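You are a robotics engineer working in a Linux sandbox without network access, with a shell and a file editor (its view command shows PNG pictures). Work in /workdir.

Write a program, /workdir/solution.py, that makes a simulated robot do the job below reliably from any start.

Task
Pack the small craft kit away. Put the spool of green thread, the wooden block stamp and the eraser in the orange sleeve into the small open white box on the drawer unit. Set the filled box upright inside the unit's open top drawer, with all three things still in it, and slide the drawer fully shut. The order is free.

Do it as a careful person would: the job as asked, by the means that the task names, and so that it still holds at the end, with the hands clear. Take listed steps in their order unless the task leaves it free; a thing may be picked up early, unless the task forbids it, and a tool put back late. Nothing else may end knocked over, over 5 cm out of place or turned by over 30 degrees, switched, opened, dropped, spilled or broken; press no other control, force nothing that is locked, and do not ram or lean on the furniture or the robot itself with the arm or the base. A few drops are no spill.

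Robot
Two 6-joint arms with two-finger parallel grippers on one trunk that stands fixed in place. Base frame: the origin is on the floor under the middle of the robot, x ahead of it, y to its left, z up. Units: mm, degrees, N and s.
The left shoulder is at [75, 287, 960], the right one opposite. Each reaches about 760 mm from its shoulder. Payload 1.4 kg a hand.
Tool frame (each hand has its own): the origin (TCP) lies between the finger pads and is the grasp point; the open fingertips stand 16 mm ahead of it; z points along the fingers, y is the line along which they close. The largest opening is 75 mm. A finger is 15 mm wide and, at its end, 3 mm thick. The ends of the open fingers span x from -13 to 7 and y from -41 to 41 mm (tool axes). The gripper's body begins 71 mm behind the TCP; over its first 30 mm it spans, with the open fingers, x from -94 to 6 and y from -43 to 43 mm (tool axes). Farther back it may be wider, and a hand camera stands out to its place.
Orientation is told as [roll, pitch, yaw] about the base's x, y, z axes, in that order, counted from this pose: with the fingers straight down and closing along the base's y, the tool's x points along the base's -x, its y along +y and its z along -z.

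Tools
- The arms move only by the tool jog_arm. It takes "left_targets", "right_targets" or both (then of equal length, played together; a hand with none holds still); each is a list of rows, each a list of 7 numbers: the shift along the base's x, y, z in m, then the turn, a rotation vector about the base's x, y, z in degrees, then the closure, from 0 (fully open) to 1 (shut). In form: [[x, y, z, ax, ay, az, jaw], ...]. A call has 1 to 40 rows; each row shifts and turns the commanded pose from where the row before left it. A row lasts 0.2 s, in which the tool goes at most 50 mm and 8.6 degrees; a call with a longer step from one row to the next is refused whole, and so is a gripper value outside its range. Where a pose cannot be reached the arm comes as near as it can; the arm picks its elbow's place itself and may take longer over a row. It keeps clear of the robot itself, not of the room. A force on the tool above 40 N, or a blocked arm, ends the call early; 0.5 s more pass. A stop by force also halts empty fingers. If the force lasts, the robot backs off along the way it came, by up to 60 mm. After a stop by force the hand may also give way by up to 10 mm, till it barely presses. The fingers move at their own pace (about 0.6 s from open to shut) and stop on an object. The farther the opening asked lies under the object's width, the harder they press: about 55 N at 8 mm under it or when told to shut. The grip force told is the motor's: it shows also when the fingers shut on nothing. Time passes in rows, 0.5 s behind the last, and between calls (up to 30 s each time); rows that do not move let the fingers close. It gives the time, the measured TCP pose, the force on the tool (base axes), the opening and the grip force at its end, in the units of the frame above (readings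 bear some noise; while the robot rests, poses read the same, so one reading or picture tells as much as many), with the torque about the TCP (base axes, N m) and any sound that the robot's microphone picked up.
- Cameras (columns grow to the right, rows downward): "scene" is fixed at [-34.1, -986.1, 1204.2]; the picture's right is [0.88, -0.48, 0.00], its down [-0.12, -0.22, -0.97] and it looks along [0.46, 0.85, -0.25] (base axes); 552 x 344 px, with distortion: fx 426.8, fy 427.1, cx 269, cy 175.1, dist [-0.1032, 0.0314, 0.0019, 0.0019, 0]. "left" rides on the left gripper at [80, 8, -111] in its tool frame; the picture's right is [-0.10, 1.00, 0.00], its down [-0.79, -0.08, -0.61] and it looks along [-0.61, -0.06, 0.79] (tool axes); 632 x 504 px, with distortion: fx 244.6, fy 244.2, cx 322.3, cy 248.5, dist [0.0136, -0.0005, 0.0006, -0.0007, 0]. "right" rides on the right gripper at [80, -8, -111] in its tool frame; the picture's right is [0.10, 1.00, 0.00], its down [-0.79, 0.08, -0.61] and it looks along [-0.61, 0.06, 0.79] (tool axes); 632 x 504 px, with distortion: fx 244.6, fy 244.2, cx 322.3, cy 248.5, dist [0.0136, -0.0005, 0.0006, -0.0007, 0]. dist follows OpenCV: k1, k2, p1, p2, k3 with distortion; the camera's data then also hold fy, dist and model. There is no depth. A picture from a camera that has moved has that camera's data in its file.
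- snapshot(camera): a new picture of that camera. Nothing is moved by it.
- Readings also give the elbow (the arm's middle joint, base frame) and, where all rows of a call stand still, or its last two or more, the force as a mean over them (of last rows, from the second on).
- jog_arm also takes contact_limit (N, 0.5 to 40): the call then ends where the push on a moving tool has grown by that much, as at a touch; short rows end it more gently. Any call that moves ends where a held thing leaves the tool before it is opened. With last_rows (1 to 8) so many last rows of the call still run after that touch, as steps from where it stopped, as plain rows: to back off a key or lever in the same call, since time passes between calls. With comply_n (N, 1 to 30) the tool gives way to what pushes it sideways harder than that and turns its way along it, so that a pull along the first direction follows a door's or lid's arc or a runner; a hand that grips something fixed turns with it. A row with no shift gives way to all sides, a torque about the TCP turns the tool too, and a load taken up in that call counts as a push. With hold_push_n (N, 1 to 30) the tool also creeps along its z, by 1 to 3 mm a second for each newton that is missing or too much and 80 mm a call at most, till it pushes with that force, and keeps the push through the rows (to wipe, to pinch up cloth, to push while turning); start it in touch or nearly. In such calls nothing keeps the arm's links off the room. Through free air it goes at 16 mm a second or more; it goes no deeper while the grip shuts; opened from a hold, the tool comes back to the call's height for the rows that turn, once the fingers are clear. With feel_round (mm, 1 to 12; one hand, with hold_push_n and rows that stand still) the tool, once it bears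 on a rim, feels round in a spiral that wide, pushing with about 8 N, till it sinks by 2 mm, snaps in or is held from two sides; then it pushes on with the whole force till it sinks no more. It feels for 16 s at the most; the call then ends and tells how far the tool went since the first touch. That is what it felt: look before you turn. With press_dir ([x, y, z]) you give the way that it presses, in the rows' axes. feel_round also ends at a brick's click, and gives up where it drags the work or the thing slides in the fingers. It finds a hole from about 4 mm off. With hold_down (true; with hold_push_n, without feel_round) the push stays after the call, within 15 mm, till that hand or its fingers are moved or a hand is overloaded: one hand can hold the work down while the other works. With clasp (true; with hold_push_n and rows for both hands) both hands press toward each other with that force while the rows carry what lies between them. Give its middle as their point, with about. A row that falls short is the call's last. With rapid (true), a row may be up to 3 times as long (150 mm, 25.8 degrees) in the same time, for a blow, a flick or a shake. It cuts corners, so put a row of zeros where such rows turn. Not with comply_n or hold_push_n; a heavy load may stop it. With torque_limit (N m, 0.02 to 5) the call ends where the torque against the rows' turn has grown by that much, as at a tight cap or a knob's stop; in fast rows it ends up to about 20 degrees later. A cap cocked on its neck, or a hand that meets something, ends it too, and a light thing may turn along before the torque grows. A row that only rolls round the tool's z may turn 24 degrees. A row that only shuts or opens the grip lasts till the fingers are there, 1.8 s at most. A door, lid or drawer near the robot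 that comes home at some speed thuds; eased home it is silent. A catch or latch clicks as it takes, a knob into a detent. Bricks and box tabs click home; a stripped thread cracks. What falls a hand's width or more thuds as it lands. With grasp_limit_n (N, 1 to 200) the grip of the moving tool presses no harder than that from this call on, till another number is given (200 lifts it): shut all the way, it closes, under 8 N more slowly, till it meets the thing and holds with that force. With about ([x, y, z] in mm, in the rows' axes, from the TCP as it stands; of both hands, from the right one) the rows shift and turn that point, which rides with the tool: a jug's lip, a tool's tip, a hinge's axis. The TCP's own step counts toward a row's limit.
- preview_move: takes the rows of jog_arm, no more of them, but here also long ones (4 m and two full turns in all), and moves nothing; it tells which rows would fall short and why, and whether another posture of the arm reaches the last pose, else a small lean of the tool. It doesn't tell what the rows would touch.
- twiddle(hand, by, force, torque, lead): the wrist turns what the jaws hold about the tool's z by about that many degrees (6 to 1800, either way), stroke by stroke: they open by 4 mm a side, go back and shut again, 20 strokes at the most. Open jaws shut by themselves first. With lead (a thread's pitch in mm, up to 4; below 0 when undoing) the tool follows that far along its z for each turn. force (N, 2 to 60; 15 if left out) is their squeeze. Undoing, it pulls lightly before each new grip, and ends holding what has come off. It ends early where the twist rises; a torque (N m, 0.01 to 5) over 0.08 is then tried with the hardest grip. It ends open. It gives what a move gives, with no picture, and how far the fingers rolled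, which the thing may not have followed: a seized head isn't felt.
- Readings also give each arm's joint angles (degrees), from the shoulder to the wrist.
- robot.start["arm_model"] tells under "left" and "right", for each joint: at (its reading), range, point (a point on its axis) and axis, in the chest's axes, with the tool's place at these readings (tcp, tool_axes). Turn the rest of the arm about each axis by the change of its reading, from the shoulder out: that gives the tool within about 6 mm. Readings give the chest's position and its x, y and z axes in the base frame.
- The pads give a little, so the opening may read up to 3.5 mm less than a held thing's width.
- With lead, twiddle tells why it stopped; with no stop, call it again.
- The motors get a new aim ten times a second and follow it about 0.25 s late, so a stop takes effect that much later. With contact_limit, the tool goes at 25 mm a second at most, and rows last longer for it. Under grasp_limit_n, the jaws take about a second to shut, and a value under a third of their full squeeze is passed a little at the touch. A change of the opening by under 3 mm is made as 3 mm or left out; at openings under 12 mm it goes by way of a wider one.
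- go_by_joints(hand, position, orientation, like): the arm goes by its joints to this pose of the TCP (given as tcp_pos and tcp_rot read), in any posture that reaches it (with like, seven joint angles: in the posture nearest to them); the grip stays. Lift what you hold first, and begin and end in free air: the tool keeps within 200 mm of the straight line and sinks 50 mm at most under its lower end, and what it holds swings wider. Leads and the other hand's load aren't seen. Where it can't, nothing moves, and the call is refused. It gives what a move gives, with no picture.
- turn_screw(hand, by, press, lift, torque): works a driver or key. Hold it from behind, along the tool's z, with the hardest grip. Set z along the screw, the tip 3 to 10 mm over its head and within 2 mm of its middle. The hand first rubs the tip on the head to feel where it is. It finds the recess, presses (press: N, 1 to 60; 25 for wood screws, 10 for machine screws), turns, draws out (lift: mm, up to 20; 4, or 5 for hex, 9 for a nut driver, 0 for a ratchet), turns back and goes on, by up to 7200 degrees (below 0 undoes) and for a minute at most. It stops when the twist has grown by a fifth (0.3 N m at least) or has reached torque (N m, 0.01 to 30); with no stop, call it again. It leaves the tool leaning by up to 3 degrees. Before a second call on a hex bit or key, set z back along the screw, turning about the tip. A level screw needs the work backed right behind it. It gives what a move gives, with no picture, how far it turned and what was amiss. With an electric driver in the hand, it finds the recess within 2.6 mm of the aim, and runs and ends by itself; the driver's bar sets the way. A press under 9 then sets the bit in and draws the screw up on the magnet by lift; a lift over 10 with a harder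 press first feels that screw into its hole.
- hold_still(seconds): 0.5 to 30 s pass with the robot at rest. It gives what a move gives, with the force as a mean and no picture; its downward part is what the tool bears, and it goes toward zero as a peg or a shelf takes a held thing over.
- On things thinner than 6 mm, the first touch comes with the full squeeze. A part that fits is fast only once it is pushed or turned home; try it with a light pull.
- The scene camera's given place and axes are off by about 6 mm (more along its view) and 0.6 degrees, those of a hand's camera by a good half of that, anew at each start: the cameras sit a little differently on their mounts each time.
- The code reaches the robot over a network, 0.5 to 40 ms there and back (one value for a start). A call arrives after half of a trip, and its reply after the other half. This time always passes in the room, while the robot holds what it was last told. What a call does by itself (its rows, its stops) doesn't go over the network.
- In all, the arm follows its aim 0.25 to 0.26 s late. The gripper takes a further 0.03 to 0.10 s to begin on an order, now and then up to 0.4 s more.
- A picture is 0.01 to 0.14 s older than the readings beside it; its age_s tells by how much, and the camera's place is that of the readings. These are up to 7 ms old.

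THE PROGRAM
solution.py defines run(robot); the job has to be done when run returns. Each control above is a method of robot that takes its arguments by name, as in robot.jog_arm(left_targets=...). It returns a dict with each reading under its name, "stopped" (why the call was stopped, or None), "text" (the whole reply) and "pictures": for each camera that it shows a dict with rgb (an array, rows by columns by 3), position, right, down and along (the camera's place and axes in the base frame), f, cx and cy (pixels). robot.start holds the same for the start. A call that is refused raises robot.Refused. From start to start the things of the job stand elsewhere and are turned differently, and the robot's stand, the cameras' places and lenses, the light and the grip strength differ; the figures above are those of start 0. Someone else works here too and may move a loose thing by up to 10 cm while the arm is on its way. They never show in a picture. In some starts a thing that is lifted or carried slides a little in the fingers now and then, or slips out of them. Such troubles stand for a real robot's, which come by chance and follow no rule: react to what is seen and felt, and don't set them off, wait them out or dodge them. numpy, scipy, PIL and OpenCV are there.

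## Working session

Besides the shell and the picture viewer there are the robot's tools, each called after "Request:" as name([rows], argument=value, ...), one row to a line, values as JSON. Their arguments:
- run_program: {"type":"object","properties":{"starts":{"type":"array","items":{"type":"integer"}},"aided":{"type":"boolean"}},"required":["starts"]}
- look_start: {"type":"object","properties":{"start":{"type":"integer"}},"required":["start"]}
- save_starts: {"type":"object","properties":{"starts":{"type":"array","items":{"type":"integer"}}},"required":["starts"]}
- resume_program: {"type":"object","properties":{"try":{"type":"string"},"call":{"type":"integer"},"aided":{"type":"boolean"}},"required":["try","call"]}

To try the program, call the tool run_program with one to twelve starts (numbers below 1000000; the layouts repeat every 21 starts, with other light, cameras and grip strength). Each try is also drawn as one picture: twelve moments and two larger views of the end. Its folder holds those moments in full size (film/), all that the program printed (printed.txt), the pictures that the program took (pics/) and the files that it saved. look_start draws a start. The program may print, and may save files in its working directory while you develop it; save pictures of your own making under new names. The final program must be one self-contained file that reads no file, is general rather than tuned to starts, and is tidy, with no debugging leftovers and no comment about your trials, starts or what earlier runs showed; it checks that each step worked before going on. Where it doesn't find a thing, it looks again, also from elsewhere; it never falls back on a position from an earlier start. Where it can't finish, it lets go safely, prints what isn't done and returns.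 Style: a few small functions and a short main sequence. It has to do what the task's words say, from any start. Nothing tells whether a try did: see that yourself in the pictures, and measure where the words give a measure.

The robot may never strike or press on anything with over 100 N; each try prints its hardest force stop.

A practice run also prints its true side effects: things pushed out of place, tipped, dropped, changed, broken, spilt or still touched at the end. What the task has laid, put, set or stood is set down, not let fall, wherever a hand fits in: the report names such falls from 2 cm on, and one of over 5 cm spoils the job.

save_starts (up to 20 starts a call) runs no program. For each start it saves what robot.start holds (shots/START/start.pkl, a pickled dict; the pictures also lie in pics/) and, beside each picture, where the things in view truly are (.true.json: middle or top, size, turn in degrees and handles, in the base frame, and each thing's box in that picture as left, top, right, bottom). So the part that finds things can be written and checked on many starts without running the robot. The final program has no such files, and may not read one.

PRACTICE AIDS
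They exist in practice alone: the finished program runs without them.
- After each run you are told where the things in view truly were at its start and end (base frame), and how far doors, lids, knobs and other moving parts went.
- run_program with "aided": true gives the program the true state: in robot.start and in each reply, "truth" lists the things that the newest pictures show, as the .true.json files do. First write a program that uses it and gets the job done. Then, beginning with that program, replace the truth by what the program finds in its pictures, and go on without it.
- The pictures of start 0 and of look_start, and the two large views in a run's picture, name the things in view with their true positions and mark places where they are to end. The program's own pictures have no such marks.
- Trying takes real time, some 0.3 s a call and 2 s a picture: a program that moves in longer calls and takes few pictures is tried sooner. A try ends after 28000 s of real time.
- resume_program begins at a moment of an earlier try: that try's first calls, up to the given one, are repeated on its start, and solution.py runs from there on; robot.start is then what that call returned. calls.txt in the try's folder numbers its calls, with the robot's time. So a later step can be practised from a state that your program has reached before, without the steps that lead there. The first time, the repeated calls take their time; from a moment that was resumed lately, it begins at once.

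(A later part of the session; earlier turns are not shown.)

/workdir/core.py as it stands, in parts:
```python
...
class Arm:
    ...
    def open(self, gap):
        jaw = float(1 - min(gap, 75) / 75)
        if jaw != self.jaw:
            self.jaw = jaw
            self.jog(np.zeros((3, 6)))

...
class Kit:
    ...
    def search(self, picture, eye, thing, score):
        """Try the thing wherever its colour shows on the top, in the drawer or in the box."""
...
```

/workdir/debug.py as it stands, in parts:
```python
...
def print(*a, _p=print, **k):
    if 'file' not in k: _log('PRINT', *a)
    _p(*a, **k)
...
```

```bash
cd /workdir && cat debug.py && cat sm.py lg.sh m.py && python sm.py 27
```

```text
# ---- dev logging
import time as _time, pickle as _pickle, traceback as _tb
np.set_printoptions(precision=1, suppress=True, linewidth=200)
_N = {'spool': 'thread spool', 'box': 'storage box', 'stamp': 'wood block stamp', 'eraser': 'eraser'}
_D = dict(n=0, truth={}, U=None, t=0, t0=_time.time(), looks=[])
_logf = open('log.txt', 'w')
def _log(*a):
    print(f'[{_D["t"]:5.0f}|{_time.time()-_D["t0"]:4.0f}]', *a, file=_logf, flush=True)
def _tl(T): return f'({T[0,3]:.0f},{T[1,3]:.0f},{T[2,3]:.0f} t{np.degrees(np.arccos(np.clip(-T[2,2],-1,1))):.0f} h{bearing(T[:3,2]-T[:3,0]):.0f})'
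def _note(r):
    _D['t'] = r.get('time_s', _D['t'])
    if r.get('truth'):
        tr = r['truth']; tr = tr['things'] if isinstance(tr, dict) and 'things' in tr else tr
        _D['truth'] = {t['name']: t for t in tr} if isinstance(tr, list) else tr
        t = _D['truth'].get('top craft drawer unit drawer inside')
        if _D['U'] is None and t: _D['U'] = level(t['top'][0], t['top'][1], 780, t['yaw'] + 90) @ level(40)
class _Rob:
    def __init__(s, r): s.r = r; s.start = r.start; s.Refused = r.Refused; s.n = 0; _note(r.start)
    def __getattr__(s, k):
        def f(**kw):
            r = getattr(s.r, k)(**kw); _note(r); s.n += 1
            if k == 'jog_arm':
                a = 'left' if 'left_targets' in kw else 'right'; rows = np.array(kw[a + '_targets'])
                _log(f'  #{s.n} jog {a[0]} n{len(rows)} d{rows[:,:3].sum(0)*1000} r{np.linalg.norm(rows[:,3:6].sum(0)):.0f} -> {np.array(r[a+"_tcp_pos"])} F{np.array(r[a+"_contact_force"])} gap {r[a+"_finger_gap"]}', r['stopped'] or '', *[l for l in r['text'].split('\n') if 'sound' in l.lower() or 'heard' in l.lower()])
            return r
        return f
def _draw(pic, eye, bodies, k=1):
    im = np.ascontiguousarray(pic.data['rgb'][..., ::-1]).copy()
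    for b in bodies:
        if b.pose is None: continue
        free = pic.free; pic.free = np.ones_like(free)
        P, _, _, seen, _ = pic.view(b.shape.edges, b.pose[None], eye, screens_of(b, [o for o in bodies if o.pose is not None])); pic.free = free
        for x, y in zip(*pic.pixels(P[seen])): cv2.circle(im, (int(round(x)), int(round(y))), 1, (0, 0, 255) if b.seen or b.colour is None else (255, 0, 0), -1)
    return im
def _state(kit):
    return dict(extra={b.name: (b.doubt, b.inside) for b in kit.things}, bodies={b.name: (None if b.pose is None else b.pose.copy()) for b in [kit.unit, kit.drawer] + kit.things}, base=kit.arms[0].base,
                arms={a.name: {k: (v.name if isinstance(v, Body) else v) for k, v in a.__dict__.items() if k != 'robot'} for a in kit.arms})
def _beliefs(kit):
    out = []
    for b in kit.things:
        s = b.name[:3] + ('+' if b.seen else '-')
        if hasattr(b, 'report'): s += '[%.0f %.0f %.0f]' % tuple(np.array(b.report) * 10); del b.report
        if b.pose is not None:
            s += '(%.0f,%.0f,%.0f y%.0f%s)' % (*b.pose[:3, 3], bearing(b.pose[:3, 0]) % 180, '' if b.pose[2, 2] > .99 else ' L%.0f' % np.degrees(np.arccos(np.clip(b.pose[2, 2], -1, 1))))
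            t = _D['truth'].get(_N[b.name])
            if t and _D['U'] is not None and 'centre' in t:
                T = inverse(_D['U']) @ level(*t['centre'], t.get('yaw', 0))
                s += 'e(%.0f,%.0f,%.0f y%.0f)' % (*(b.pose - T)[:3, 3], 0 if b is kit.spool else (bearing(b.pose[:3, 0]) - bearing(T[:3, 0]) + 90) % 180 - 90)
        out.append(s)
    return ' '.join(out) + ' dr%.0f' % kit.drawer.pose[0, 3]
_quality = Kit.quality
def _quality2(kit, picture, eye, thing, pose, screens):
    thing.report = _quality(kit, picture, eye, thing, pose, screens); return thing.report
Kit.quality = _quality2
_look = Kit.look
def _look2(kit, arm):
    before, st = arm.pose, _state(kit)
    pic = _look(kit, arm); _D['n'] += 1
    _log(f'LOOK {_D["n"]} {arm.name[0]} {_tl(arm.pose)} corr{step_between(before, arm.pose)}', _beliefs(kit))
    im = _draw(pic, arm.pose @ arm.mount, [kit.unit, kit.drawer] + kit.things)[::-1, ::-1].copy()
    cv2.putText(im, str(_D['n']), (5, 25), 0, .9, (0, 255, 255), 2); cv2.imwrite(f'look{_D["n"]:02d}.jpg', im)
    _pickle.dump(dict(data=pic.data, state=st, arm=arm.name, truth=_D['truth'], U=_D['U'], after=_state(kit)), open(f'look{_D["n"]:02d}.pkl', 'wb'))
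    return pic
Kit.look = _look2
_carry = carry
def carry(kit, thing, move, where):
    g = move.grasp
    _log(f'CARRY {thing.name} {where.__name__} {g.arm.name} from {_tl(g.tool)} w{g.width:.0f} gap{g.gap:.0f} g{g.value:.0f} to {_tl(move.tool)} v{move.value:.0f} c{move.clear:.0f}')
    return _carry(kit, thing, move, where)
_drag = drag
def drag(kit, thing):
    _log(f'DRAG {thing.name}'); return _drag(kit, thing)
def print(*a, _p=print, **k):
    if 'file' not in k: _log('PRINT', *a)
    _p(*a, **k)
_lower = Arm.lower
def _lower2(arm, pose, *a, **k):
    try: return _lower(arm, pose, *a, **k)
    finally: _log(f' lower to {_tl(pose)} left {step_between(arm.pose, pose)}')
Arm.lower = _lower2
_run = run
def run(robot):
    try: _run(_Rob(robot))
    except Exception:
        _log(_tb.format_exc()); raise
    finally: _log('END')
import sys,re,glob
def summary(d,full=False):
    out=[]; n=0
    for l in open(d+'/log.txt'):
        l=re.sub(r'  +',' ',l.rstrip()); body=l[l.find(']')+2:]
        if ' jog ' in l:
            m=re.search(r'gap [\d.-]+ +(\S.*)',l)
            if m and 'tool changed' not in m.group(1): out.append('!'+body.split()[0]+' '+m.group(1)[:60])
        elif body.startswith('LOOK'):
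            n=body.split()[1]; bad=[]
            for name,seen,e in re.findall(r'(box|sta|era|spo)([+-])(?:\[[^]]*\])?(?:\([^)]*\)(?:e\(([^)]*)\))?|(?= ))',body[body.find(']'):]):
                if e and seen=='+':
                    v=[float(x) for x in re.findall(r'-?\d+',e)[:4]]
                    if max(map(abs,v[:3]))>9 or abs(v[3])>7: bad.append(f'{name}e({e})')
            bad+=[x+'?' for x in re.findall(r'(box|sta|era|spo)[-+](?:\[[^]]*\])? ',body)]
            c=[float(x) for x in re.search(r'corr\[([^]]*)\]',body).group(1).split()]
            if max(map(abs,c[:3]))>12: bad.append('corr%s'%c[:3])
            if bad: out.append(f'L{n}:'+','.join(bad))
        elif body.startswith('CARRY'):
            w=body.split(); t=re.findall(r' t(\d+)',body); out.append(f'\n  {n}|{w[1][:3]}>{w[2][-3:]} {w[3][0]} t{t[0]} '+' '.join(re.findall(r' ([wgc]-?\d+)',body)))
        elif body.startswith('DRAG'): out.append(f'\n  {n}|'+body)
        elif body.startswith('PRINT'): out.append(f'<{n}|{body[6:]}>')
        elif body.startswith('lower') or body.startswith(' lower'): pass
        elif body.startswith('END'): out.append(l[:12])
        else: out.append('\n'+l[:200])
    return ' '.join(out)
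if __name__=='__main__':
    for d in sorted(glob.glob(f'runs/{int(sys.argv[1]):03d}_start'+(sys.argv[2] if len(sys.argv)>2 else '*'))): print(d[5:],summary(d))
#!/bin/bash
grep -v ' jog ' /workdir/runs/$(printf %03d $1)_start$2/log.txt | sed -e 's/corr\[\([^]]*\)\]/c[\1]/; s/  */ /g' | cut -c1-${3:-260}
import sys,glob,cv2,numpy as np
d=f"/workdir/runs/{int(sys.argv[1]):03d}_start{sys.argv[2]}"
ims=[cv2.imread(f'{d}/look{int(n):02d}.jpg') for n in sys.argv[3:]]
c=2 if len(ims)<=4 else 3
while len(ims)%c: ims.append(ims[0]*0)
im=np.vstack([np.hstack(ims[i:i+c]) for i in range(0,len(ims),c)])
if c==3: im=cv2.resize(im,None,fx=.75,fy=.75,interpolation=cv2.INTER_AREA)
cv2.imwrite('/workdir/viz/a.png',im)
027_start211 
  2|box>wer l t55 w3 g-1 c14 
  7|sta>box r t30 w32 g0 c4 
  13|spo>box r t45 w28 g-0 c5 
  18|era>box l t45 w22 g-1 c10 !#160 heard: click <26|The kit is packed away.> [ 283| 255] 
027_start214 
  3|box>wer r t50 w3 g-1 c12 
  8|sta>box r t35 w32 g-7 c8 
  13|era>rer l t50 w22 g-2 c10 
  18|spo>box r t45 w28 g-0 c9 
  23|era>box l t25 w22 g0 c9 <25|Starting afresh: the eraser lies elsewhere now> 
  26|era>box l t50 w22 g-2 c10 !#209 heard: click <37|The kit is packed away.> [ 366| 307] 
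027_start217 L1:corr[-13.9, -1.0, 7.7] 
  1|box>wer r t55 w3 g-3 c18 L4:boxe(2,-0,10 y1) 
  6|sta>rer r t65 w32 g-4 c10 
  11|era>rer l t60 w22 g-1 c10 L12:corr[-13.7, -2.1, 3.5] !#78 stopped in row 2 (left hand): the force on the tool passed i <13|Starting afresh: the left arm stopped: stopped in row 2 (left hand): the force on the tool passed its limit at 40 N (the readings are from after the stop); the commanded pose is now the measured one> 
  14|era>rer l t50 w22 g-4 c10 
  19|spo>box r t55 w28 g-1 c9 
  24|sta>rer l t55 w32 g-3 c10 
  29|era>rer l t55 w22 g-1 c10 
  34|era>box l t45 w22 g-2 c6 <37|Starting afresh: no room for the eraser> 
  39|sta>box l t35 w32 g-2 c3 <42|Starting afresh: no room for the stamp> 
  45|sta>box l t35 w32 g-6 c3 <48|Starting afresh: no room for the stamp> 
  51|box>rer r t50 w3 g-2 c27 
  56|box>wer r t55 w3 g-1 c17 
  61|era>box r t65 w62 g-14 c3 
  66|box>rer r t60 w3 g-3 c33 
  71|box>wer r t55 w3 g-7 c15 <76|Starting afresh: no way to pack the stamp> <77|Starting afresh: no way to pack the stamp> <78|Starting afresh: no way to pack the stamp> <79|Starting afresh: no way to pack the stamp> <80|Starting afresh: no way to pack the stamp> <81|Starting afresh: no way to pack the stamp> <82|Starting afresh: no way to pack the stamp> <83|Starting afresh: no way to pack the stamp> <84|Starting afresh: no way to pack the stamp> <85|Starting afresh: no way to pack the stamp> <86|Starting afresh: no way to pack the stamp> <86|Stopped: too many attempts> <86|Not done: the filled box is not in the drawer; the drawer is not shut> [ 802| 677] 
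027_start222 
  2|DRAG box 
  5|DRAG spool L6:corr[4.9, -13.2, -10.6] L7:corr[4.1, 1.3, -12.3] 
  9|box>wer l t55 w3 g-1 c17 L12:boxe(3,-0,10 y0) L13:boxe(1,-1,12 y-0) 
  14|era>rer r t50 w22 g-3 c10 
  19|spo>box r t45 w28 g-5 c3 L20:erae(18,3,0 y-0),spoe(19,1,0 y0),corr[-6.2, -4.4, -13.5] <20|Starting afresh: the spool lies elsewhere now> !#136 stopped in row 2 (right hand): the force on the tool passed  <20|Starting afresh: the right arm stopped: stopped in row 2 (right hand): the force on the tool passed its limit at 40 N (the readings are from after the stop); the commanded pose is now the measured one> L21:corr[3.0, -1.6, 21.5] 
  22|sta>box r t30 w32 g-1 c7 
  27|spo>box r t55 w28 g-1 c4 L28:corr[-4.7, 3.4, -16.2] L30:era?,corr[0.5, -1.0, 15.6] L31:era? L32:era? L33:era? 
  36|era>box r t35 w22 g-0 c10 L37:corr[-11.7, -0.8, -15.3] L39:corr[8.2, -0.5, 14.3] !#269 heard: click <44|The kit is packed away.> [ 448| 378] 
027_start235 L2:corr[-5.6, 14.0, -8.7] 
  3|box>wer r t50 w3 g-1 c26 
  8|sta>box r t35 w32 g-7 c7 !#61 stopped in row 2 (right hand): the force on the tool passed  <9|Starting afresh: the right arm stopped: stopped in row 2 (right hand): the force on the tool passed its limit at 40 N (the readings are from after the stop); the commanded pose is now the measured one> 
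  11|sta>box r t25 w54 g-3 c5 
  16|era>rer l t50 w22 g-2 c10 
  21|era>box l t25 w22 g0 c6 
  26|spo>box r t45 w28 g-0 c9 !#231 heard: click <37|The kit is packed away.> [ 382| 322] 
027_start238 
  2|box>wer r t55 w3 g-3 c14 
  7|sta>rer r t65 w32 g-4 c10 <8|Starting afresh: the stamp lies elsewhere now> 
  10|DRAG stamp 
  13|DRAG stamp 
  13|era>rer l t40 w22 g-0 c10 
  19|DRAG stamp 
  19|spo>box r t55 w28 g-2 c9 
  24|DRAG stamp 
  27|DRAG stamp 
  30|DRAG stamp 
  33|DRAG stamp 
  36|DRAG stamp 
  39|DRAG stamp <40|Starting afresh: something is in the right hand's way> 
  41|DRAG stamp 
  44|DRAG stamp 
  47|DRAG stamp 
  50|DRAG stamp 
  53|DRAG stamp 
  56|DRAG stamp 
  59|DRAG stamp 
  62|DRAG stamp 
  65|DRAG stamp 
  68|DRAG stamp 
  71|DRAG stamp <73|Starting afresh: something is in the right hand's way> 
  74|DRAG stamp 
  77|DRAG stamp 
  80|DRAG stamp 
  83|DRAG stamp <86|Stopped: too many attempts> <86|Not done: the filled box is not in the drawer; the drawer is not shut> [ 1008| 642]
027_start243 L1:corr[-4.8, 22.9, -4.5] 
  1|DRAG box 
  4|DRAG spool L5:corr[-3.4, 12.4, -10.4] 
  8|box>wer l t55 w3 g-2 c17 
  13|sta>box r t30 w32 g-1 c7 
  18|spo>box r t50 w28 g-1 c5 L21:spoe(-9,-13,-7 y0) L22:spoe(6,-10,-2 y0),corr[15.9, 2.6, 6.3] 
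  23|era>box r t50 w22 g-3 c8 L24:corr[-16.9, -3.8, -22.8] !#163 stopped in row 2 (right hand): the force on the tool passed  <24|Starting afresh: the right arm stopped: stopped in row 2 (right hand): the force on the tool passed its limit at 40 N (the readings are from after the stop); the commanded pose is now the measured one> 
  25|era>rer r t65 w22 g-2 c10 L26:corr[3.4, 2.7, -12.8] 
  30|era>box r t25 w22 g0 c9 L34:erae(-6,-10,5 y-1) L35:erae(6,10,-31 y-1),box?,sta?,spo? L36:box?,sta?,spo? L37:box?,sta?,spo? L38:box?,sta?,spo? L39:box?,sta?,spo? L40:box?,sta?,spo? L41:erae(10,7,-28 y0),corr[2.7, -6.1, 12.4] L42:erae(10,8,-28 y-1) L43:erae(9,7,-28 y-1) !#280 heard: click <45|The kit is packed away.> [ 467| 377] 
027_start259 L1:era? 
  4|box>wer r t55 w3 g-3 c22 
  9|sta>rer r t65 w32 g-4 c10 
  14|era>rer l t60 w22 g-1 c10 !#94 stopped in row 2 (left hand): the force on the tool passed i <15|Starting afresh: the left arm stopped: stopped in row 2 (left hand): the force on the tool passed its limit at 40 N (the readings are from after the stop); the commanded pose is now the measured one> 
  16|era>rer l t50 w22 g-4 c10 
  21|sta>box l t45 w32 g-6 c4 
  26|spo>rer r t65 w28 g-1 c23 
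  31|era>box r t60 w22 g-5 c10 
  36|spo>rer l t50 w28 g-1 c25 <37|Starting afresh: the spool lies elsewhere now> 
  39|spo>rer l t65 w28 g-2 c26 
  44|spo>box l t35 w28 g-3 c14 !#312 heard: click <52|The kit is packed away.> [ 516| 438] 
```

```bash
cd /workdir && diff /tmp/parts_r24/p6_task.py parts/p6_task.py; diff /tmp/parts_r24/p5_plan.py parts/p5_plan.py; ls runs | tr '\n' ' '
```

```text
80c80,81
<     if np.linalg.norm((thing.pose - before)[:3, 3]) > 12 or abs(turn) > 12 or abs(thing.height() - thing.height(before)) > 3:
---
>     shift, tipped = np.linalg.norm((thing.pose - before)[:3, 3]), abs(thing.height() - thing.height(before)) > 3
>     if shift > 12 or abs(turn) > 12 or tipped:
108c109
< def set_down(kit, thing, move, where):
---
> def carry(kit, thing, move, where):
115,116c116,117
<         if arm.gap < EMPTY or frame.pose is None:
<             raise Trouble(f"the {thing.name} or its place is gone")
---
>         if arm.gap < EMPTY or kit.box.pose is None:
>             raise Trouble(f"the {thing.name} is gone from the hand or the box from its place")
126a128
>     pick_up(kit, thing, move.grasp)
135,139d136
< def carry(kit, thing, move, where):
<     pick_up(kit, thing, move.grasp)
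<     set_down(kit, thing, move, where)
< 
< 
176a174
>                 kit.fallen.append(thing)
184,185c182,187
< def bring_nearer(kit, thing):
<     moves = all_moves(kit, thing, nearer)
---
> FAR = 500                            # from the arms to the top's front edge: beyond it the hand has to lie too flat
> 
> 
> def bring(kit, thing, where):
>     """Carry a thing to the best of these places. Tells whether there was one, other than where it is."""
>     moves = all_moves(kit, thing, where)
187c189
<         carry(kit, thing, moves[0], nearer)
---
>         carry(kit, thing, moves[0], where)
196c198,208
< def pack_one(kit, fetched):
---
> def remedies(kit, moves, loss):
>     """What may make packing easier. Where the hand fits badly into the box on the top, it is filled in the drawer."""
>     fetch = [(item, nearer) for item in moves if not moves[item] or moves[item][0].value < -8]
>     if kit.stowed():
>         return fetch + [(kit.box, nearer)] * (not any(moves.values()))
>     if max(arm.foot[0] for arm in kit.arms) < -FAR:
>         return [(kit.box, in_drawer), (kit.box, nearer)] + fetch
>     return [(kit.box, nearer)] + fetch + [(kit.box, in_drawer)] * int(loss > 8)
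> 
> 
> def pack_one(kit, tried):
203,209c215,220
<     if value < -6 * len(moves) - 2:
<         awkward = [other for other in moves if not moves[other] or moves[other][0].value < -8]
<         for thing in [kit.box] * (item is None or not kit.stowed()) + awkward:
<             if thing not in fetched and bring_nearer(kit, thing):
<                 fetched.append(thing)
<                 return
<     fetched.clear()
---
>     loss = -6 * len(moves) - 2 - value
>     for thing, where in remedies(kit, moves, loss) if loss > 0 else []:
>         remedy = (thing, where, kit.stowed(), len(moves))
>         if remedy not in tried and bring(kit, thing, where):
>             tried.append(remedy)
>             return
212,213c223,224
<     elif not any(drag(kit, thing) for thing in moves):
<         raise Trouble("no way to pack the " + ", ".join(i.name for i in moves))
---
>     elif not any(drag(kit, thing) for thing in moves if thing.pose[0, 3] > DRAG + 30):
>         raise Trouble("no way to pack the " + ", ".join(thing.name for thing in moves))
217,220c228
<     moves = all_moves(kit, kit.box, in_drawer)
<     if moves:
<         carry(kit, kit.box, moves[0], in_drawer)
<     elif not bring_nearer(kit, kit.box) and not drag(kit, kit.box):
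---
>     if not (bring(kit, kit.box, in_drawer) or bring(kit, kit.box, nearer) or drag(kit, kit.box)):
224c232,240
< def pack(kit, fetched):
---
> def lay_again(kit, thing):
>     """Take up a thing that slipped from the fingers and fell into its place, and set it down properly."""
>     where, landed = (in_drawer, kit.stowed()) if thing is kit.box else (in_box, thing in kit.packed())
>     moves = all_moves(kit, thing, where) if landed else []
>     if moves:
>         carry(kit, thing, moves[0], where)
> 
> 
> def pack(kit, tried):
234,235c250,253
<     if kit.loose():
<         pack_one(kit, fetched)
---
>     if kit.fallen:
>         lay_again(kit, kit.fallen.pop())
>     elif kit.loose():
>         pack_one(kit, tried)
258c276
<         arm.follow([level(reached + 12) @ pose], 4, contact_limit=20)
---
>         arm.follow([level(reached + (5 if arm.clicked else 12)) @ pose], 4, contact_limit=20)
262,263c280,282
<     kit.shift(kit.box, level(front - before) @ kit.box.pose)
<     arm.go([level(-35 - 12 * stalls) @ arm.pose], 15)
---
>     if kit.box.pose is not None:
>         kit.shift(kit.box, level(front - before) @ kit.box.pose)
>     arm.settle(level(-35) @ arm.pose, 12)
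273a293
>     troubled = False
275a296,298
>             if troubled:
>                 let_go(kit)
>             troubled = False
278c301
<         except Trouble as trouble:
---
>         except (Trouble, kit.robot.Refused) as trouble:
280c303,304
<             let_go(kit)
---
>             troubled = True
>     let_go(kit)
287c311
<         kit.find_unit(robot.start["pictures"]["scene"])
---
>         persist(kit, Kit.find_unit, 5)
7a8
> ROLLS = (0, 45, -45, 90, -90)        # of the shut fingers when they push or drag
41c42,43
<     slack[keep] = np.minimum(slack[keep], arm.slack(arm.raised(poses[keep], hand_balls(30, arm.side)[::3])) + 16 + stretch)
---
>     above = arm.raised(poses[keep], hand_balls(30, arm.side)[::3])
>     slack[keep] = np.minimum(slack[keep], arm.slack(above) + 16 + stretch)
53c55,56
<         return [(top + s * way * (width / 2 - 1.5), bearing(way), 3, length) for way, width, length in ways for s in (1, -1)]
---
>         return [(top + s * way * (width / 2 - 1.5), bearing(way), 3, length)
>                 for way, width, length in ways for s in (1, -1)]
59c62,63
<     clear = clearance(tools, balls, kit.placed(thing, *ignore) + kit.room, thing.bottom())
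---
>     between = (*PINCH, 0) + np.outer(np.linspace(-gap, gap, 11) / 2, (0, 1, 0, 0))
>     clear = clearance(tools, np.r_[balls, between], kit.placed(thing, *ignore) + kit.room, thing.bottom())
70a75
>         offsets = np.linspace(-span, span, 2 * int(span / 12 + .5) + 1)
72c77
<                                                   np.linspace(-span, span, 2 * int(span / 12 + .5) + 1), (15, 10), skews)
---
>                                                   offsets, (15, 10), skews)
112,114c117,120
<     """Places in the box, with their merits: on its floor, or else squarely on top of a flat item."""
<     floor = kit.box.pose @ level(z=BOX_FLOOR - BOX_RIM / 2)
<     poses, clear = spots(kit, thing, floor, np.arange(-42, 43, 6), np.arange(-24, 25, 6), np.arange(0, 360, 15), 4)
---
>     """Places in the box, with their merits: on its floor, squarely on a flat item, or else anyhow on one."""
>     floor, half = kit.box.pose @ level(z=BOX_FLOOR - BOX_RIM / 2), resting(thing)[2, 3]
>     anywhere = np.arange(-42, 43, 6), np.arange(-24, 25, 6), np.arange(0, 360, 15)
>     poses, clear = spots(kit, thing, floor, *anywhere, 4)
116,119c122,125
<     for below in kit.packed():
<         top = below.bottom() + below.height()
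<         if below not in (thing, kit.spool) and top + 2 * resting(thing)[2, 3] < kit.box.bottom() + BOX_RIM + 1:
<             on = level(*below.pose[:2, 3], top, bearing(below.pose[:3, 0]))
---
>     for below in [item for item in kit.packed() if item not in (thing, kit.spool)]:
>         height = below.bottom() + below.height() - floor[2, 3]
>         if BOX_FLOOR + height + 2 * half < BOX_RIM + 1:
>             on = level(*below.pose[:2, 3], floor[2, 3] + height, bearing(below.pose[:3, 0]))
121a128,131
>         if BOX_FLOOR + height + half < BOX_RIM - 5:
>             poses, clear = spots(kit, thing, level(z=height) @ floor, *anywhere, 4)
>             aside = np.linalg.norm((poses - below.pose)[:, :2, 3], axis=1)
>             places.append((poses, np.minimum(clear - 4, 0) - 8 - .012 * height * aside))
154c164
< def placings(kit, thing, grasp, poses, merit, most=200, stretch=0):
---
> def placings(kit, thing, grasp, poses, merit, most, stretch=0):
177,180c187,193
<     for move in (m for grasp in choice for m in placings(kit, thing, grasp, *places)):
<         key = (*np.round(move.place[:3, 3]), round(bearing(move.tool[:3, 1]) / 20))
<         if key not in best or move.value > best[key].value:
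<             best[key] = move
---
>     for most in (200, 1500):
>         for move in (m for grasp in choice for m in placings(kit, thing, grasp, *places, most)):
>             key = (*np.round(move.place[:3, 3]), round(bearing(move.tool[:3, 1]) / 20))
>             if key not in best or move.value > best[key].value:
>                 best[key] = move
>         if any(move.value > -12 for move in best.values()):
>             break
191,192c204,206
<             stacked = -3 if (item, other) == (kit.stamp, kit.eraser) else -6 if other is kit.eraser and kit.stamp not in kit.packed() else -25
<             after = np.full(len(poses), min(stacked + moves[other][0].grasp.value, -1) if moves[other] else -25.)
---
>             after = np.full(len(poses), -25.)
>             if moves[other] and other is kit.eraser and kit.stamp not in kit.packed():     # it can go on the stamp
>                 after[:] = min(moves[other][0].grasp.value - (3 if item is kit.stamp else 6), -1)
196c210,211
<                 after = np.maximum(after, np.where(clear > 3, later.value + np.minimum(clear - min(later.clear, ROOMY), 0), -25))
---
>                 cramped = np.minimum(clear - min(later.clear, ROOMY), 0)
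>                 after = np.maximum(after, np.where(clear > 3, later.value + cramped, -25))
234c249
<     turn, tilt, roll, offset = grid(np.arange(-15, 16, 5), np.arange(40, 89, 3), (0, 45, -45, 90, -90), np.arange(-44, 45, 3))
---
>     turn, tilt, roll, offset = grid(np.arange(-15, 16, 5), np.arange(40, 89, 3), ROLLS, np.arange(-44, 45, 3))
239c254,255
<     value = reach_value(arm, poses) - .4 * abs(offset - (far_edge + 10) * (thing is not kit.box)) - .05 * (abs(turn) + tilt)
---
>     best_offset = 0 if thing is kit.box else far_edge + 10
>     value = reach_value(arm, poses) - .4 * abs(offset - best_offset) - .05 * (abs(turn) + tilt)
252c268
<     heading, tilt, roll, y = grid(np.arange(-90, 91, 10), np.arange(-20, 66, 7), (0, 45, -45, 90, -90), np.arange(-120, 121, 30))
---
>     heading, tilt, roll, y = grid(np.arange(-90, 91, 10), np.arange(-20, 66, 7), ROLLS, np.arange(-120, 121, 30))
259c275,276
<         value = reach_value(arm, start) - .01 * (abs(y) + abs(roll) + np.hypot(*arm.foot[:2])) + 4 * poses[:, 0, 2] - .3 * sloping
---
>         value = reach_value(arm, start) + 4 * poses[:, 0, 2] - .3 * sloping
>         value -= .01 * (abs(y) + abs(roll) + np.hypot(*arm.foot[:2]))
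269c286,287
<             keep, worth = keep[good], (.03 * way + 12 * (way == -front) + value[keep] + .5 * np.minimum(clear, 12))[good]
---
>             worth = .03 * way + 12 * (way == -front) + value[keep] + .5 * np.minimum(clear, 12)
>             keep, worth = keep[good], worth[good]
003_start0 004_start0 005_start0 006_start1 007_start14 008_start0 009_start0 009_start14 010_start0 010_start14 011_start0 011_start1 012_start0 012_start1 013_start11 013_start3 014_start105 014_start106 014_start112 014_start113 014_start117 014_start119 014_start121 014_start122 015_start128 015_start130 015_start131 015_start132 015_start135 015_start136 015_start139 015_start141 015_start143 015_start144 015_start145 015_start146 016_start141 017_start141 018_start141 019_start147 019_start148 019_start150 019_start151 019_start154 019_start155 019_start156 019_start158 019_start159 019_start161 019_start163 019_start164 020_start163 021_start163 022_start163 023_start163 024_start168 024_start170 024_start173 024_start174 024_start176 024_start177 024_start178 024_start181 024_start183 024_start186 025_start189 025_start191 025_start194 025_start197 026_start181 027_start211 027_start214 027_start217 027_start222 027_start235 027_start238 027_start243 027_start259 
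```

```bash
cd /workdir && awk '/LOOK 17 /,/LOOK 26 /' runs/027_start243/log.txt | sed -e 's/  */ /g' | cut -c1-230
```

```text
[ 201| 181] LOOK 17 r (-98,-37,-98 t31 h-76) corr[-2.2 -0.8 -1.3 -0.3 -0.4 0.2] box+[8 7 7](-109,-48,-109 y74)e(-1,-1,0 y-0) sta+[7 6 3](-99,-32,-102 y105)e(0,-1,-0 y1) era-[0 -1 0](50,90,6 y61)e(2,-1,0 y-3) spo-[5 2 3](133,-61,22
[ 204| 183] #113 jog r n1 d[ -5. -4.4 -20.3] r3 -> [475.6 -56.6 675.6] F[-4.4 -3.9 2.6] gap 30.9 
[ 204| 183] lower to (-98,-37,-109 t31 h-77) left [ 2.1 0.8 -2.6 -0. -0.4 0.2]
[ 205| 183] #114 jog r n3 d[0. 0. 0.] r0 -> [475.4 -57.1 675.7] F[-5.7 -3.2 1.7] gap 45.2 
[ 208| 185] #115 jog r n10 d[ 2.9 2.2 206.8] r1 -> [487.7 -51.1 871. ] F[-9.2 -7. -3.8] gap 45.2 
[ 209| 188] LOOK 18 r (-87,-30,90 t30 h-76) corr[ 1.3 2.4 1.2 0.3 0.3 -0. ] box+[8 7 6](-109,-48,-109 y75)e(0,-1,0 y1) sta+[9 9 5](-98,-31,-114 y100)e(1,0,-0 y-0) era-[4 3 3](50,90,6 y61)e(2,-1,0 y-3) spo+[8 9 10](133,-61,22 y93)e
[ 209| 190] CARRY spool in_box right from (128,-62,30 t50 h18) w28 gap56 g-1 to (-104,-82,-98 t50 h-60) v-3 c5
[ 212| 192] #118 jog r n3 d[0. 0. 0.] r0 -> [490.3 -48.7 874.6] F[-4.5 -3.2 -2.5] gap 56.1 
[ 219| 194] #119 jog r n29 d[212.6 -35.2 -29. ] r97 -> [686. -91.8 849.4] F[-0.7 1. -0.8] gap 56.1 
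[ 220| 194] #120 jog r n2 d[14.3 8.3 6.1] r4 -> [701.5 -82.9 854.4] F[-15.4 -5.3 -0.3] gap 56.1 
[ 221| 197] LOOK 19 r (117,-61,62 t47 h16) corr[-10.2 1.6 -10.6 0.1 3.2 -1.5] box-[0 -1 0](-109,-48,-109 y75)e(0,-1,0 y1) sta-[0 -1 0](-98,-31,-114 y100)e(1,0,-0 y-0) era+[7 9 6](47,89,6 y65)e(-1,-2,0 y1) spo+[6 10 10](138,-65,22 
[ 223| 198] #123 jog r n2 d[16. -6.7 13.6] r4 -> [717.8 -89.4 874.1] F[-18.1 -4.9 -0.8] gap 56.1 
[ 224| 198] #124 jog r n1 d[-0.9 -0.3 -8.3] r0 -> [717.3 -89.2 864.7] F[-14.5 -4.1 0.8] gap 56.1 
[ 225| 199] #125 jog r n2 d[ -0.3 -2.2 -18. ] r1 -> [715.7 -91.1 838.8] F[10.4 3.6 -0.4] gap 56.1 
[ 225| 199] lower to (132,-67,55 t50 h18) left [ 1. 1.3 7.9 0.2 -0.9 0.1]
[ 226| 199] #126 jog r n1 d[ 1.8 7.9 24.3] r2 -> [717. -88.7 848.4] F[ 7.6 2.5 -2.3] gap 56.1 
[ 226| 199] #127 jog r n2 d[ -1.8 -6.6 -43.1] r2 -> [714.7 -92.6 821. ] F[-8.3 -3.1 0.2] gap 56.1 
[ 226| 199] lower to (132,-67,30 t50 h18) left [ 2. 2.8 0.7 0.1 -0.3 0.4]
[ 227| 200] #128 jog r n1 d[0.5 7.4 2.4] r1 -> [719.6 -87.9 832.7] F[-3.8 -1.2 0.2] gap 56.1 
[ 228| 200] #129 jog r n1 d[ -3.2 -6. -14.2] r2 -> [716.9 -90.3 819.8] F[-3.3 -0.6 1.8] gap 56.1 
[ 229| 202] LOOK 20 r (133,-68,26 t50 h18) corr[ 0.5 -0.2 -2.8 1.2 0.1 0.2] box-[0 -1 0](-109,-48,-109 y75)e(0,-1,0 y1) sta-[0 -1 0](-98,-31,-114 y100)e(1,0,-0 y-0) era-[4 3 1](47,89,6 y65)e(-1,-2,0 y1) spo+[5 10 10](137,-63,22 y9
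[ 230| 202] #132 jog r n1 d[ 2.4 6.1 24.3] r2 -> [715.4 -89.7 819.3] F[-3.4 -1.8 -0.8] gap 56.1 
[ 231| 202] #133 jog r n1 d[-0.4 2.7 5.3] r1 -> [713.6 -86.8 822.9] F[13.9 3. -3.2] gap 56.1 
[ 232| 203] #134 jog r n1 d[ 4.6 -4.7 1.7] r1 -> [716.4 -88.9 827. ] F[ 4.5 1.6 -1.6] gap 56.1 
[ 233| 203] #135 jog r n3 d[0. 0. 0.] r0 -> [717.4 -89.1 829.8] F[-4.1 -1.7 -1.2] gap 25.2 
[ 235| 204] #136 jog r n5 d[-4.5 0.6 65.6] r2 -> [718.9 -85.3 919. ] F[-13.1 -3.9 -0.7] gap 25.2 
[ 240| 207] #137 jog r n20 d[-241.6 -17.5 -16.8] r78 -> [ 477. -104.4 892.7] F[0.7 0.9 0.6] gap 25.2 
[ 240| 208] #138 jog r n1 d[ 7.2 1.2 22.9] r3 -> [ 479.4 -104.1 901. ] F[-2.9 -5.4 -1.4] gap 25.2 
[ 241| 210] LOOK 21 r (-110,-86,117 t52 h-59) corr[-5.2 -4.1 10.4 -0.6 -3.3 0.9] box-[0 -1 0](-109,-48,-109 y75)e(0,-1,0 y1) sta-[0 -1 0](-98,-31,-114 y100)e(1,0,-0 y-0) era-[0 -1 0](47,89,6 y65)e(-1,-2,0 y1) spo+[7 10 6](-104,-94
[ 244| 212] #141 jog r n2 d[ 1.6 6.8 -27.5] r3 -> [485.3 -97.9 887.6] F[-2. -3.1 0.9] gap 25.2 
[ 248| 214] #142 jog r n16 d[ -1. 0.9 -157.9] r1 -> [484.6 -97.2 731.1] F[-3.5 -3.5 2.1] gap 25.2 
[ 248| 214] lower to (-106,-80,-54 t52 h-62) left [-1.1 -0.4 -1.2 -0.4 0.2 0.2]
[ 248| 214] #143 jog r n2 d[ -0.7 -1.8 -25.3] r1 -> [483.3 -98.2 705.7] F[-2. -2.4 2. ] gap 25.2 
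[ 248| 214] lower to (-106,-80,-79 t52 h-62) left [ 0.2 0.6 -0.8 0.2 -0.4 -0.1]
[ 249| 219] LOOK 22 r (-90,-78,-72 t52 h-60) corr[15.9 2.6 6.3 0.9 -0.5 1.4] box+[8 7 6](-109,-48,-109 y75)e(-0,-1,0 y1) sta-[6 7 6](-98,-31,-114 y99)e(1,0,-0 y-1) era-[0 -1 0](47,89,6 y65)e(-1,-2,0 y1) spo+[7 10 4](-84,-86,-80 y1
[ 252| 220] #146 jog r n2 d[-22. -3.5 -9.3] r3 -> [ 466.1 -100.4 697.5] F[1.6 0.7 0.4] gap 25.2 
[ 253| 221] #147 jog r n1 d[ 4.5 4.5 -8.5] r1 -> [467.6 -98.8 688.8] F[-3.9 -4.2 2.7] gap 25.2 
[ 253| 221] lower to (-107,-79,-90 t52 h-62) left [-1.1 -0.5 -1.1 -0.2 0.1 0. ]
[ 254| 221] #148 jog r n3 d[0. 0. 0.] r0 -> [469.4 -97.1 688.7] F[ 0. -0.6 0.8] gap 38.4 
[ 257| 222] #149 jog r n9 d[ 1.9 -0.5 187.3] r1 -> [ 465. -100.6 863.7] F[-0.1 -1.4 -3.1] gap 38.4 
[ 258| 225] LOOK 23 r (-106,-80,87 t52 h-63) corr[ 2.5 0.5 1.8 -0. 0.1 -0.3] box-[6 5 1](-109,-48,-109 y75)e(-0,-1,0 y1) sta-[0 -1 0](-98,-31,-114 y99)e(1,0,-0 y-1) era-[0 -1 0](47,89,6 y65)e(-1,-2,0 y1) spo-[0 -1 0](-102,-87,-106
[ 258| 225] CARRY eraser in_box right from (45,84,15 t50 h65) w22 gap50 g-3 to (-101,-25,-86 t50 h-61) v-6 c8
[ 260| 226] #152 jog r n3 d[0. 0. 0.] r0 -> [ 465.2 -100.2 864. ] F[ 3.4 1.7 -1.2] gap 50.3 
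[ 267| 229] #153 jog r n33 d[150.2 159.9 -24. ] r128 -> [620.5 66.9 861.2] F[-8.3 -3.5 1.2] gap 50.3 
[ 268| 229] #154 jog r n1 d[ 0.1 -4.3 4.4] r1 -> [624.1 67.2 866.7] F[10. 5.4 0.4] gap 50.3 
[ 269| 230] #155 jog r n2 d[-11.8 -2.2 -16.1] r4 -> [605.2 56.9 832.4] F[ 9.7 4. -0.6] gap 50.3 
[ 270| 232] LOOK 24 r (17,74,33 t45 h63) corr[-16.9 -3.8 -22.8 -0.1 4.5 -2.2] box-[0 -1 0](-109,-48,-109 y75)e(-0,-1,0 y1) sta-[0 -1 0](-98,-31,-114 y99)e(1,0,-0 y-1) era+[7 6 9](51,91,6 y65)e(3,1,0 y1) spo-[0 -1 0](-102,-87,-106 
[ 273| 233] #158 jog r n5 d[26.6 4.2 48. ] r10 -> [629.5 61.8 870.9] F[11.1 5.8 -0.5] gap 50.3 
[ 274| 234] #159 jog r n4 d[ -3.9 7.3 -48.7] r2 -> [628.3 65.6 823.9] F[13.5 6.1 -2.2] gap 50.3 
[ 274| 234] lower to (48,86,40 t50 h65) left [ 8.3 2.6 13.8 -0. -0.9 -0.4]
[ 276| 234] #160 jog r n2 d[ 7. -4.1 27.6] r2 -> [634.1 64.7 856.5] F[12.4 6.6 -0.8] gap 50.3 
[ 277| 234] #161 jog r n2 d[ -7.9 4.3 -36.1] r2 -> [625.4 65.3 812.8] F[13.2 6.2 -1.7] gap 50.3 
[ 278| 235] #162 jog r n3 d[11.7 -3. 42.1] r3 -> [631.8 63.1 852.3] F[-12. -6.3 -1.3] gap 50.3 
[ 279| 235] #163 jog r n4 d[ -2.9 7.7 -53.4] r1 -> [619.2 59.4 817.6] F[10.3 5.4 -3.2] gap 50.3 stopped in row 2 (right hand): the force on the tool passed its limit at 40 N (the readings are from after the stop); the commanded po
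[ 279| 235] lower to (48,86,15 t50 h65) left [17.4 8.9 -4.9 1.7 -4.5 0.1]
[ 279| 235] PRINT Starting afresh: the right arm stopped: stopped in row 2 (right hand): the force on the tool passed its limit at 40 N (the readings are from after the stop); the commanded pose is now the measured one
[ 280| 236] #164 jog r n4 d[-9.7 -9.3 79.4] r0 -> [609.3 52. 900.2] F[ 1.3 1.3 -1.2] gap 50.3 
[ 282| 236] #165 jog r n3 d[0. 0. 0.] r0 -> [609.5 52. 900.1] F[ 1.9 2.5 -1.2] gap 75.1 
[ 285| 238] #166 jog r n16 d[-143.8 -125.8 -24.4] r42 -> [474.7 -70. 889.6] F[4.7 1.9 2.1] gap 75.1 
[ 286| 241] LOOK 25 r (-108,-51,99 t23 h31) corr[ 5.3 1.9 7.1 0.1 -0.8 0.1] box+[9 8 6](-109,-45,-109 y74)e(0,2,0 y-0) sta+[8 10 10](-97,-31,-114 y100)e(2,0,-0 y0) era+[8 9 10](39,97,6 y50)e(3,0,0 y0) spo+[8 8 10](-100,-77,-106 y1
[ 286| 242] CARRY eraser nearer right from (35,92,12 t65 h50) w22 gap50 g-2 to (34,-152,12 t65 h-0) v-7 c10
[ 291| 244] #169 jog r n3 d[0. 0. 0.] r0 -> [469.7 -73.2 883.7] F[4.4 2.6 0.2] gap 50.0 
[ 295| 245] #170 jog r n16 d[144.1 145.4 0.7] r46 -> [610.9 73.5 894.7] F[1.6 2.2 0.8] gap 50.0 
[ 296| 245] #171 jog r n1 d[ 5.2 -3.6 -1.3] r1 -> [615. 71.5 895. ] F[-8.1 -4.3 -0.4] gap 50.0 
[ 296| 248] LOOK 26 r (39,95,95 t65 h50) corr[ 3.4 2.7 -12.8 1.1 2.1 0.7] box-[0 -1 0](-109,-45,-109 y74)e(0,2,0 y-0) sta-[0 -1 0](-97,-31,-114 y100)e(2,0,-0 y0) era+[8 9 10](38,96,6 y51)e(2,-1,0 y1) spo-[0 -1 0](-100,-77,-106 y14
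```

```bash
cd /workdir && python m.py 27 243 19 20 21 22 23 24 && ls runs/027_start243 | head -20 && ls runs/027_start243/film
```

```text
calls.txt
film
film.png
log.txt
look01.jpg
look01.pkl
look02.jpg
look02.pkl
look03.jpg
look03.pkl
look04.jpg
look04.pkl
look05.jpg
look05.pkl
look06.jpg
look06.pkl
look07.jpg
look07.pkl
look08.jpg
look08.pkl
00_0s.png
01_18s.png
02_46s.png
03_70s.png
04_96s.png
05_125s.png
06_164s.png
07_209s.png
08_267s.png
09_312s.png
10_389s.png
11_467s.png
```

```bash
cd /workdir && sed -n 150,166p runs/027_start243/calls.txt | cut -c1-400; ls runs/027_start243 | grep -v look; cat runs/027_start243/printed.txt | head
```

```text
150 257.9 s hold_still
151 257.9 s snapshot
152 260.2 s jog_arm
153 267.4 s jog_arm
154 268.1 s jog_arm
155 269.1 s jog_arm
156 270.1 s hold_still
157 270.2 s snapshot
158 273.0 s jog_arm
159 274.4 s jog_arm
160 275.6 s jog_arm
161 276.6 s jog_arm
162 278.0 s jog_arm
163 278.9 s jog_arm
164 280.3 s jog_arm
165 281.6 s jog_arm
166 285.4 s jog_arm
calls.txt
film
film.png
log.txt
pics
printed.txt
solution.py
Starting afresh: the right arm stopped: stopped in row 2 (right hand): the force on the tool passed its limit at 40 N (the readings are from after the stop); the commanded pose is now the measured one
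The kit is packed away.
```

```bash
cd /workdir && cat > /tmp/ov.py <<'E'
import glob,re,numpy as np
for d in sorted(glob.glob('runs/0[12]*_start*')):
    n=int(d[5:8])
    if n<14: continue
    try: L=open(d+'/log.txt').read().split('\n')
    except: continue
    arm=None; out={'l':[],'r':[]}; stops=0
    for l in L:
        m=re.search(r'jog ([lr])',l)
        if m: arm=m.group(1); stops+='passed its limit at 40' in l
        m=re.search(r'lower to \(([^)]*)\) left \[([^]]*)\]',l)
        if m:
            v=[float(x) for x in m.group(2).split()]
            out[arm].append(v[2])
    s=int(d.split('start')[1])
    print(d[5:],'L%d'%(s%21),'stops',stops,*['%s n%d over>5: %s'%(a,len(v),sorted([round(x) for x in v if x>5])) for a,v in out.items()])
E
python /tmp/ov.py
```

```text
014_start105 L0 stops 0 l n6 over>5: [12] r n14 over>5: [5]
014_start106 L1 stops 0 l n23 over>5: [] r n3 over>5: [6]
014_start112 L7 stops 0 l n6 over>5: [8] r n22 over>5: [7]
014_start113 L8 stops 0 l n0 over>5: [] r n14 over>5: []
014_start117 L12 stops 0 l n16 over>5: [5, 8] r n23 over>5: [8, 8]
014_start119 L14 stops 0 l n22 over>5: [10] r n0 over>5: []
014_start121 L16 stops 0 l n11 over>5: [] r n17 over>5: []
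014_start122 L17 stops 0 l n9 over>5: [] r n12 over>5: [13]
015_start128 L2 stops 0 l n13 over>5: [] r n0 over>5: []
015_start130 L4 stops 0 l n6 over>5: [] r n16 over>5: [6, 8]
015_start131 L5 stops 0 l n13 over>5: [] r n0 over>5: []
015_start132 L6 stops 0 l n14 over>5: [] r n0 over>5: []
015_start135 L9 stops 0 l n4 over>5: [] r n14 over>5: []
015_start136 L10 stops 0 l n13 over>5: [] r n0 over>5: []
015_start139 L13 stops 0 l n3 over>5: [] r n21 over>5: [6]
015_start141 L15 stops 0 l n13 over>5: [7] r n0 over>5: []
015_start143 L17 stops 0 l n6 over>5: [] r n22 over>5: [11]
015_start144 L18 stops 0 l n6 over>5: [] r n8 over>5: []
015_start145 L19 stops 0 l n14 over>5: [11] r n0 over>5: []
015_start146 L20 stops 0 l n6 over>5: [8] r n11 over>5: []
019_start147 L0 stops 0 l n19 over>5: [6, 6] r n9 over>5: [6]
019_start148 L1 stops 0 l n10 over>5: [] r n26 over>5: [8, 12]
019_start150 L3 stops 0 l n14 over>5: [6, 7] r n18 over>5: [6]
019_start151 L4 stops 0 l n5 over>5: [5] r n26 over>5: [6, 9]
019_start154 L7 stops 0 l n10 over>5: [] r n36 over>5: [6]
019_start155 L8 stops 0 l n0 over>5: [] r n23 over>5: [7]
019_start156 L9 stops 0 l n4 over>5: [11] r n24 over>5: [6, 7, 8, 8, 8]
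019_start158 L11 stops 0 l n15 over>5: [8] r n31 over>5: [5, 9]
019_start159 L12 stops 0 l n31 over>5: [6, 6, 6, 8, 8, 8, 9, 11, 11, 13] r n19 over>5: []
019_start161 L14 stops 0 l n26 over>5: [] r n0 over>5: []
019_start163 L16 stops 0 l n9 over>5: [] r n32 over>5: [6, 7]
019_start164 L17 stops 0 l n10 over>5: [] r n23 over>5: [7]
024_start168 L0 stops 1 l n24 over>5: [5, 9] r n11 over>5: [8]
024_start170 L2 stops 0 l n23 over>5: [5] r n0 over>5: []
024_start173 L5 stops 0 l n21 over>5: [] r n0 over>5: []
024_start174 L6 stops 0 l n46 over>5: [6] r n0 over>5: []
024_start176 L8 stops 0 l n2 over>5: [] r n22 over>5: []
024_start177 L9 stops 0 l n2 over>5: [8] r n26 over>5: [5]
024_start178 L10 stops 0 l n37 over>5: [6] r n0 over>5: []
024_start181 L13 stops 0 l n5 over>5: [] r n33 over>5: [8, 9, 10, 11]
024_start183 L15 stops 0 l n20 over>5: [] r n0 over>5: []
024_start186 L18 stops 0 l n11 over>5: [] r n17 over>5: [6, 6]
025_start189 L0 stops 0 l n20 over>5: [] r n21 over>5: [6]
025_start191 L2 stops 0 l n24 over>5: [] r n0 over>5: []
025_start194 L5 stops 0 l n25 over>5: [5, 9] r n0 over>5: []
025_start197 L8 stops 0 l n2 over>5: [] r n18 over>5: [5]
027_start211 L1 stops 0 l n10 over>5: [7] r n12 over>5: [7]
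027_start214 L4 stops 0 l n12 over>5: [] r n19 over>5: [6, 9]
027_start217 L7 stops 1 l n26 over>5: [7] r n40 over>5: [5, 6, 6, 7]
027_start222 L12 stops 1 l n8 over>5: [5] r n26 over>5: [6, 6]
027_start235 L4 stops 1 l n10 over>5: [] r n21 over>5: [6, 8, 8]
027_start238 L7 stops 0 l n5 over>5: [] r n74 over>5: [5, 5, 6, 6, 6, 7, 7, 7, 8, 8, 8, 8, 9, 9, 9, 23]
027_start243 L12 stops 1 l n9 over>5: [5] r n24 over>5: [6, 8, 14]
027_start259 L7 stops 1 l n22 over>5: [] r n22 over>5: [9, 10]
```

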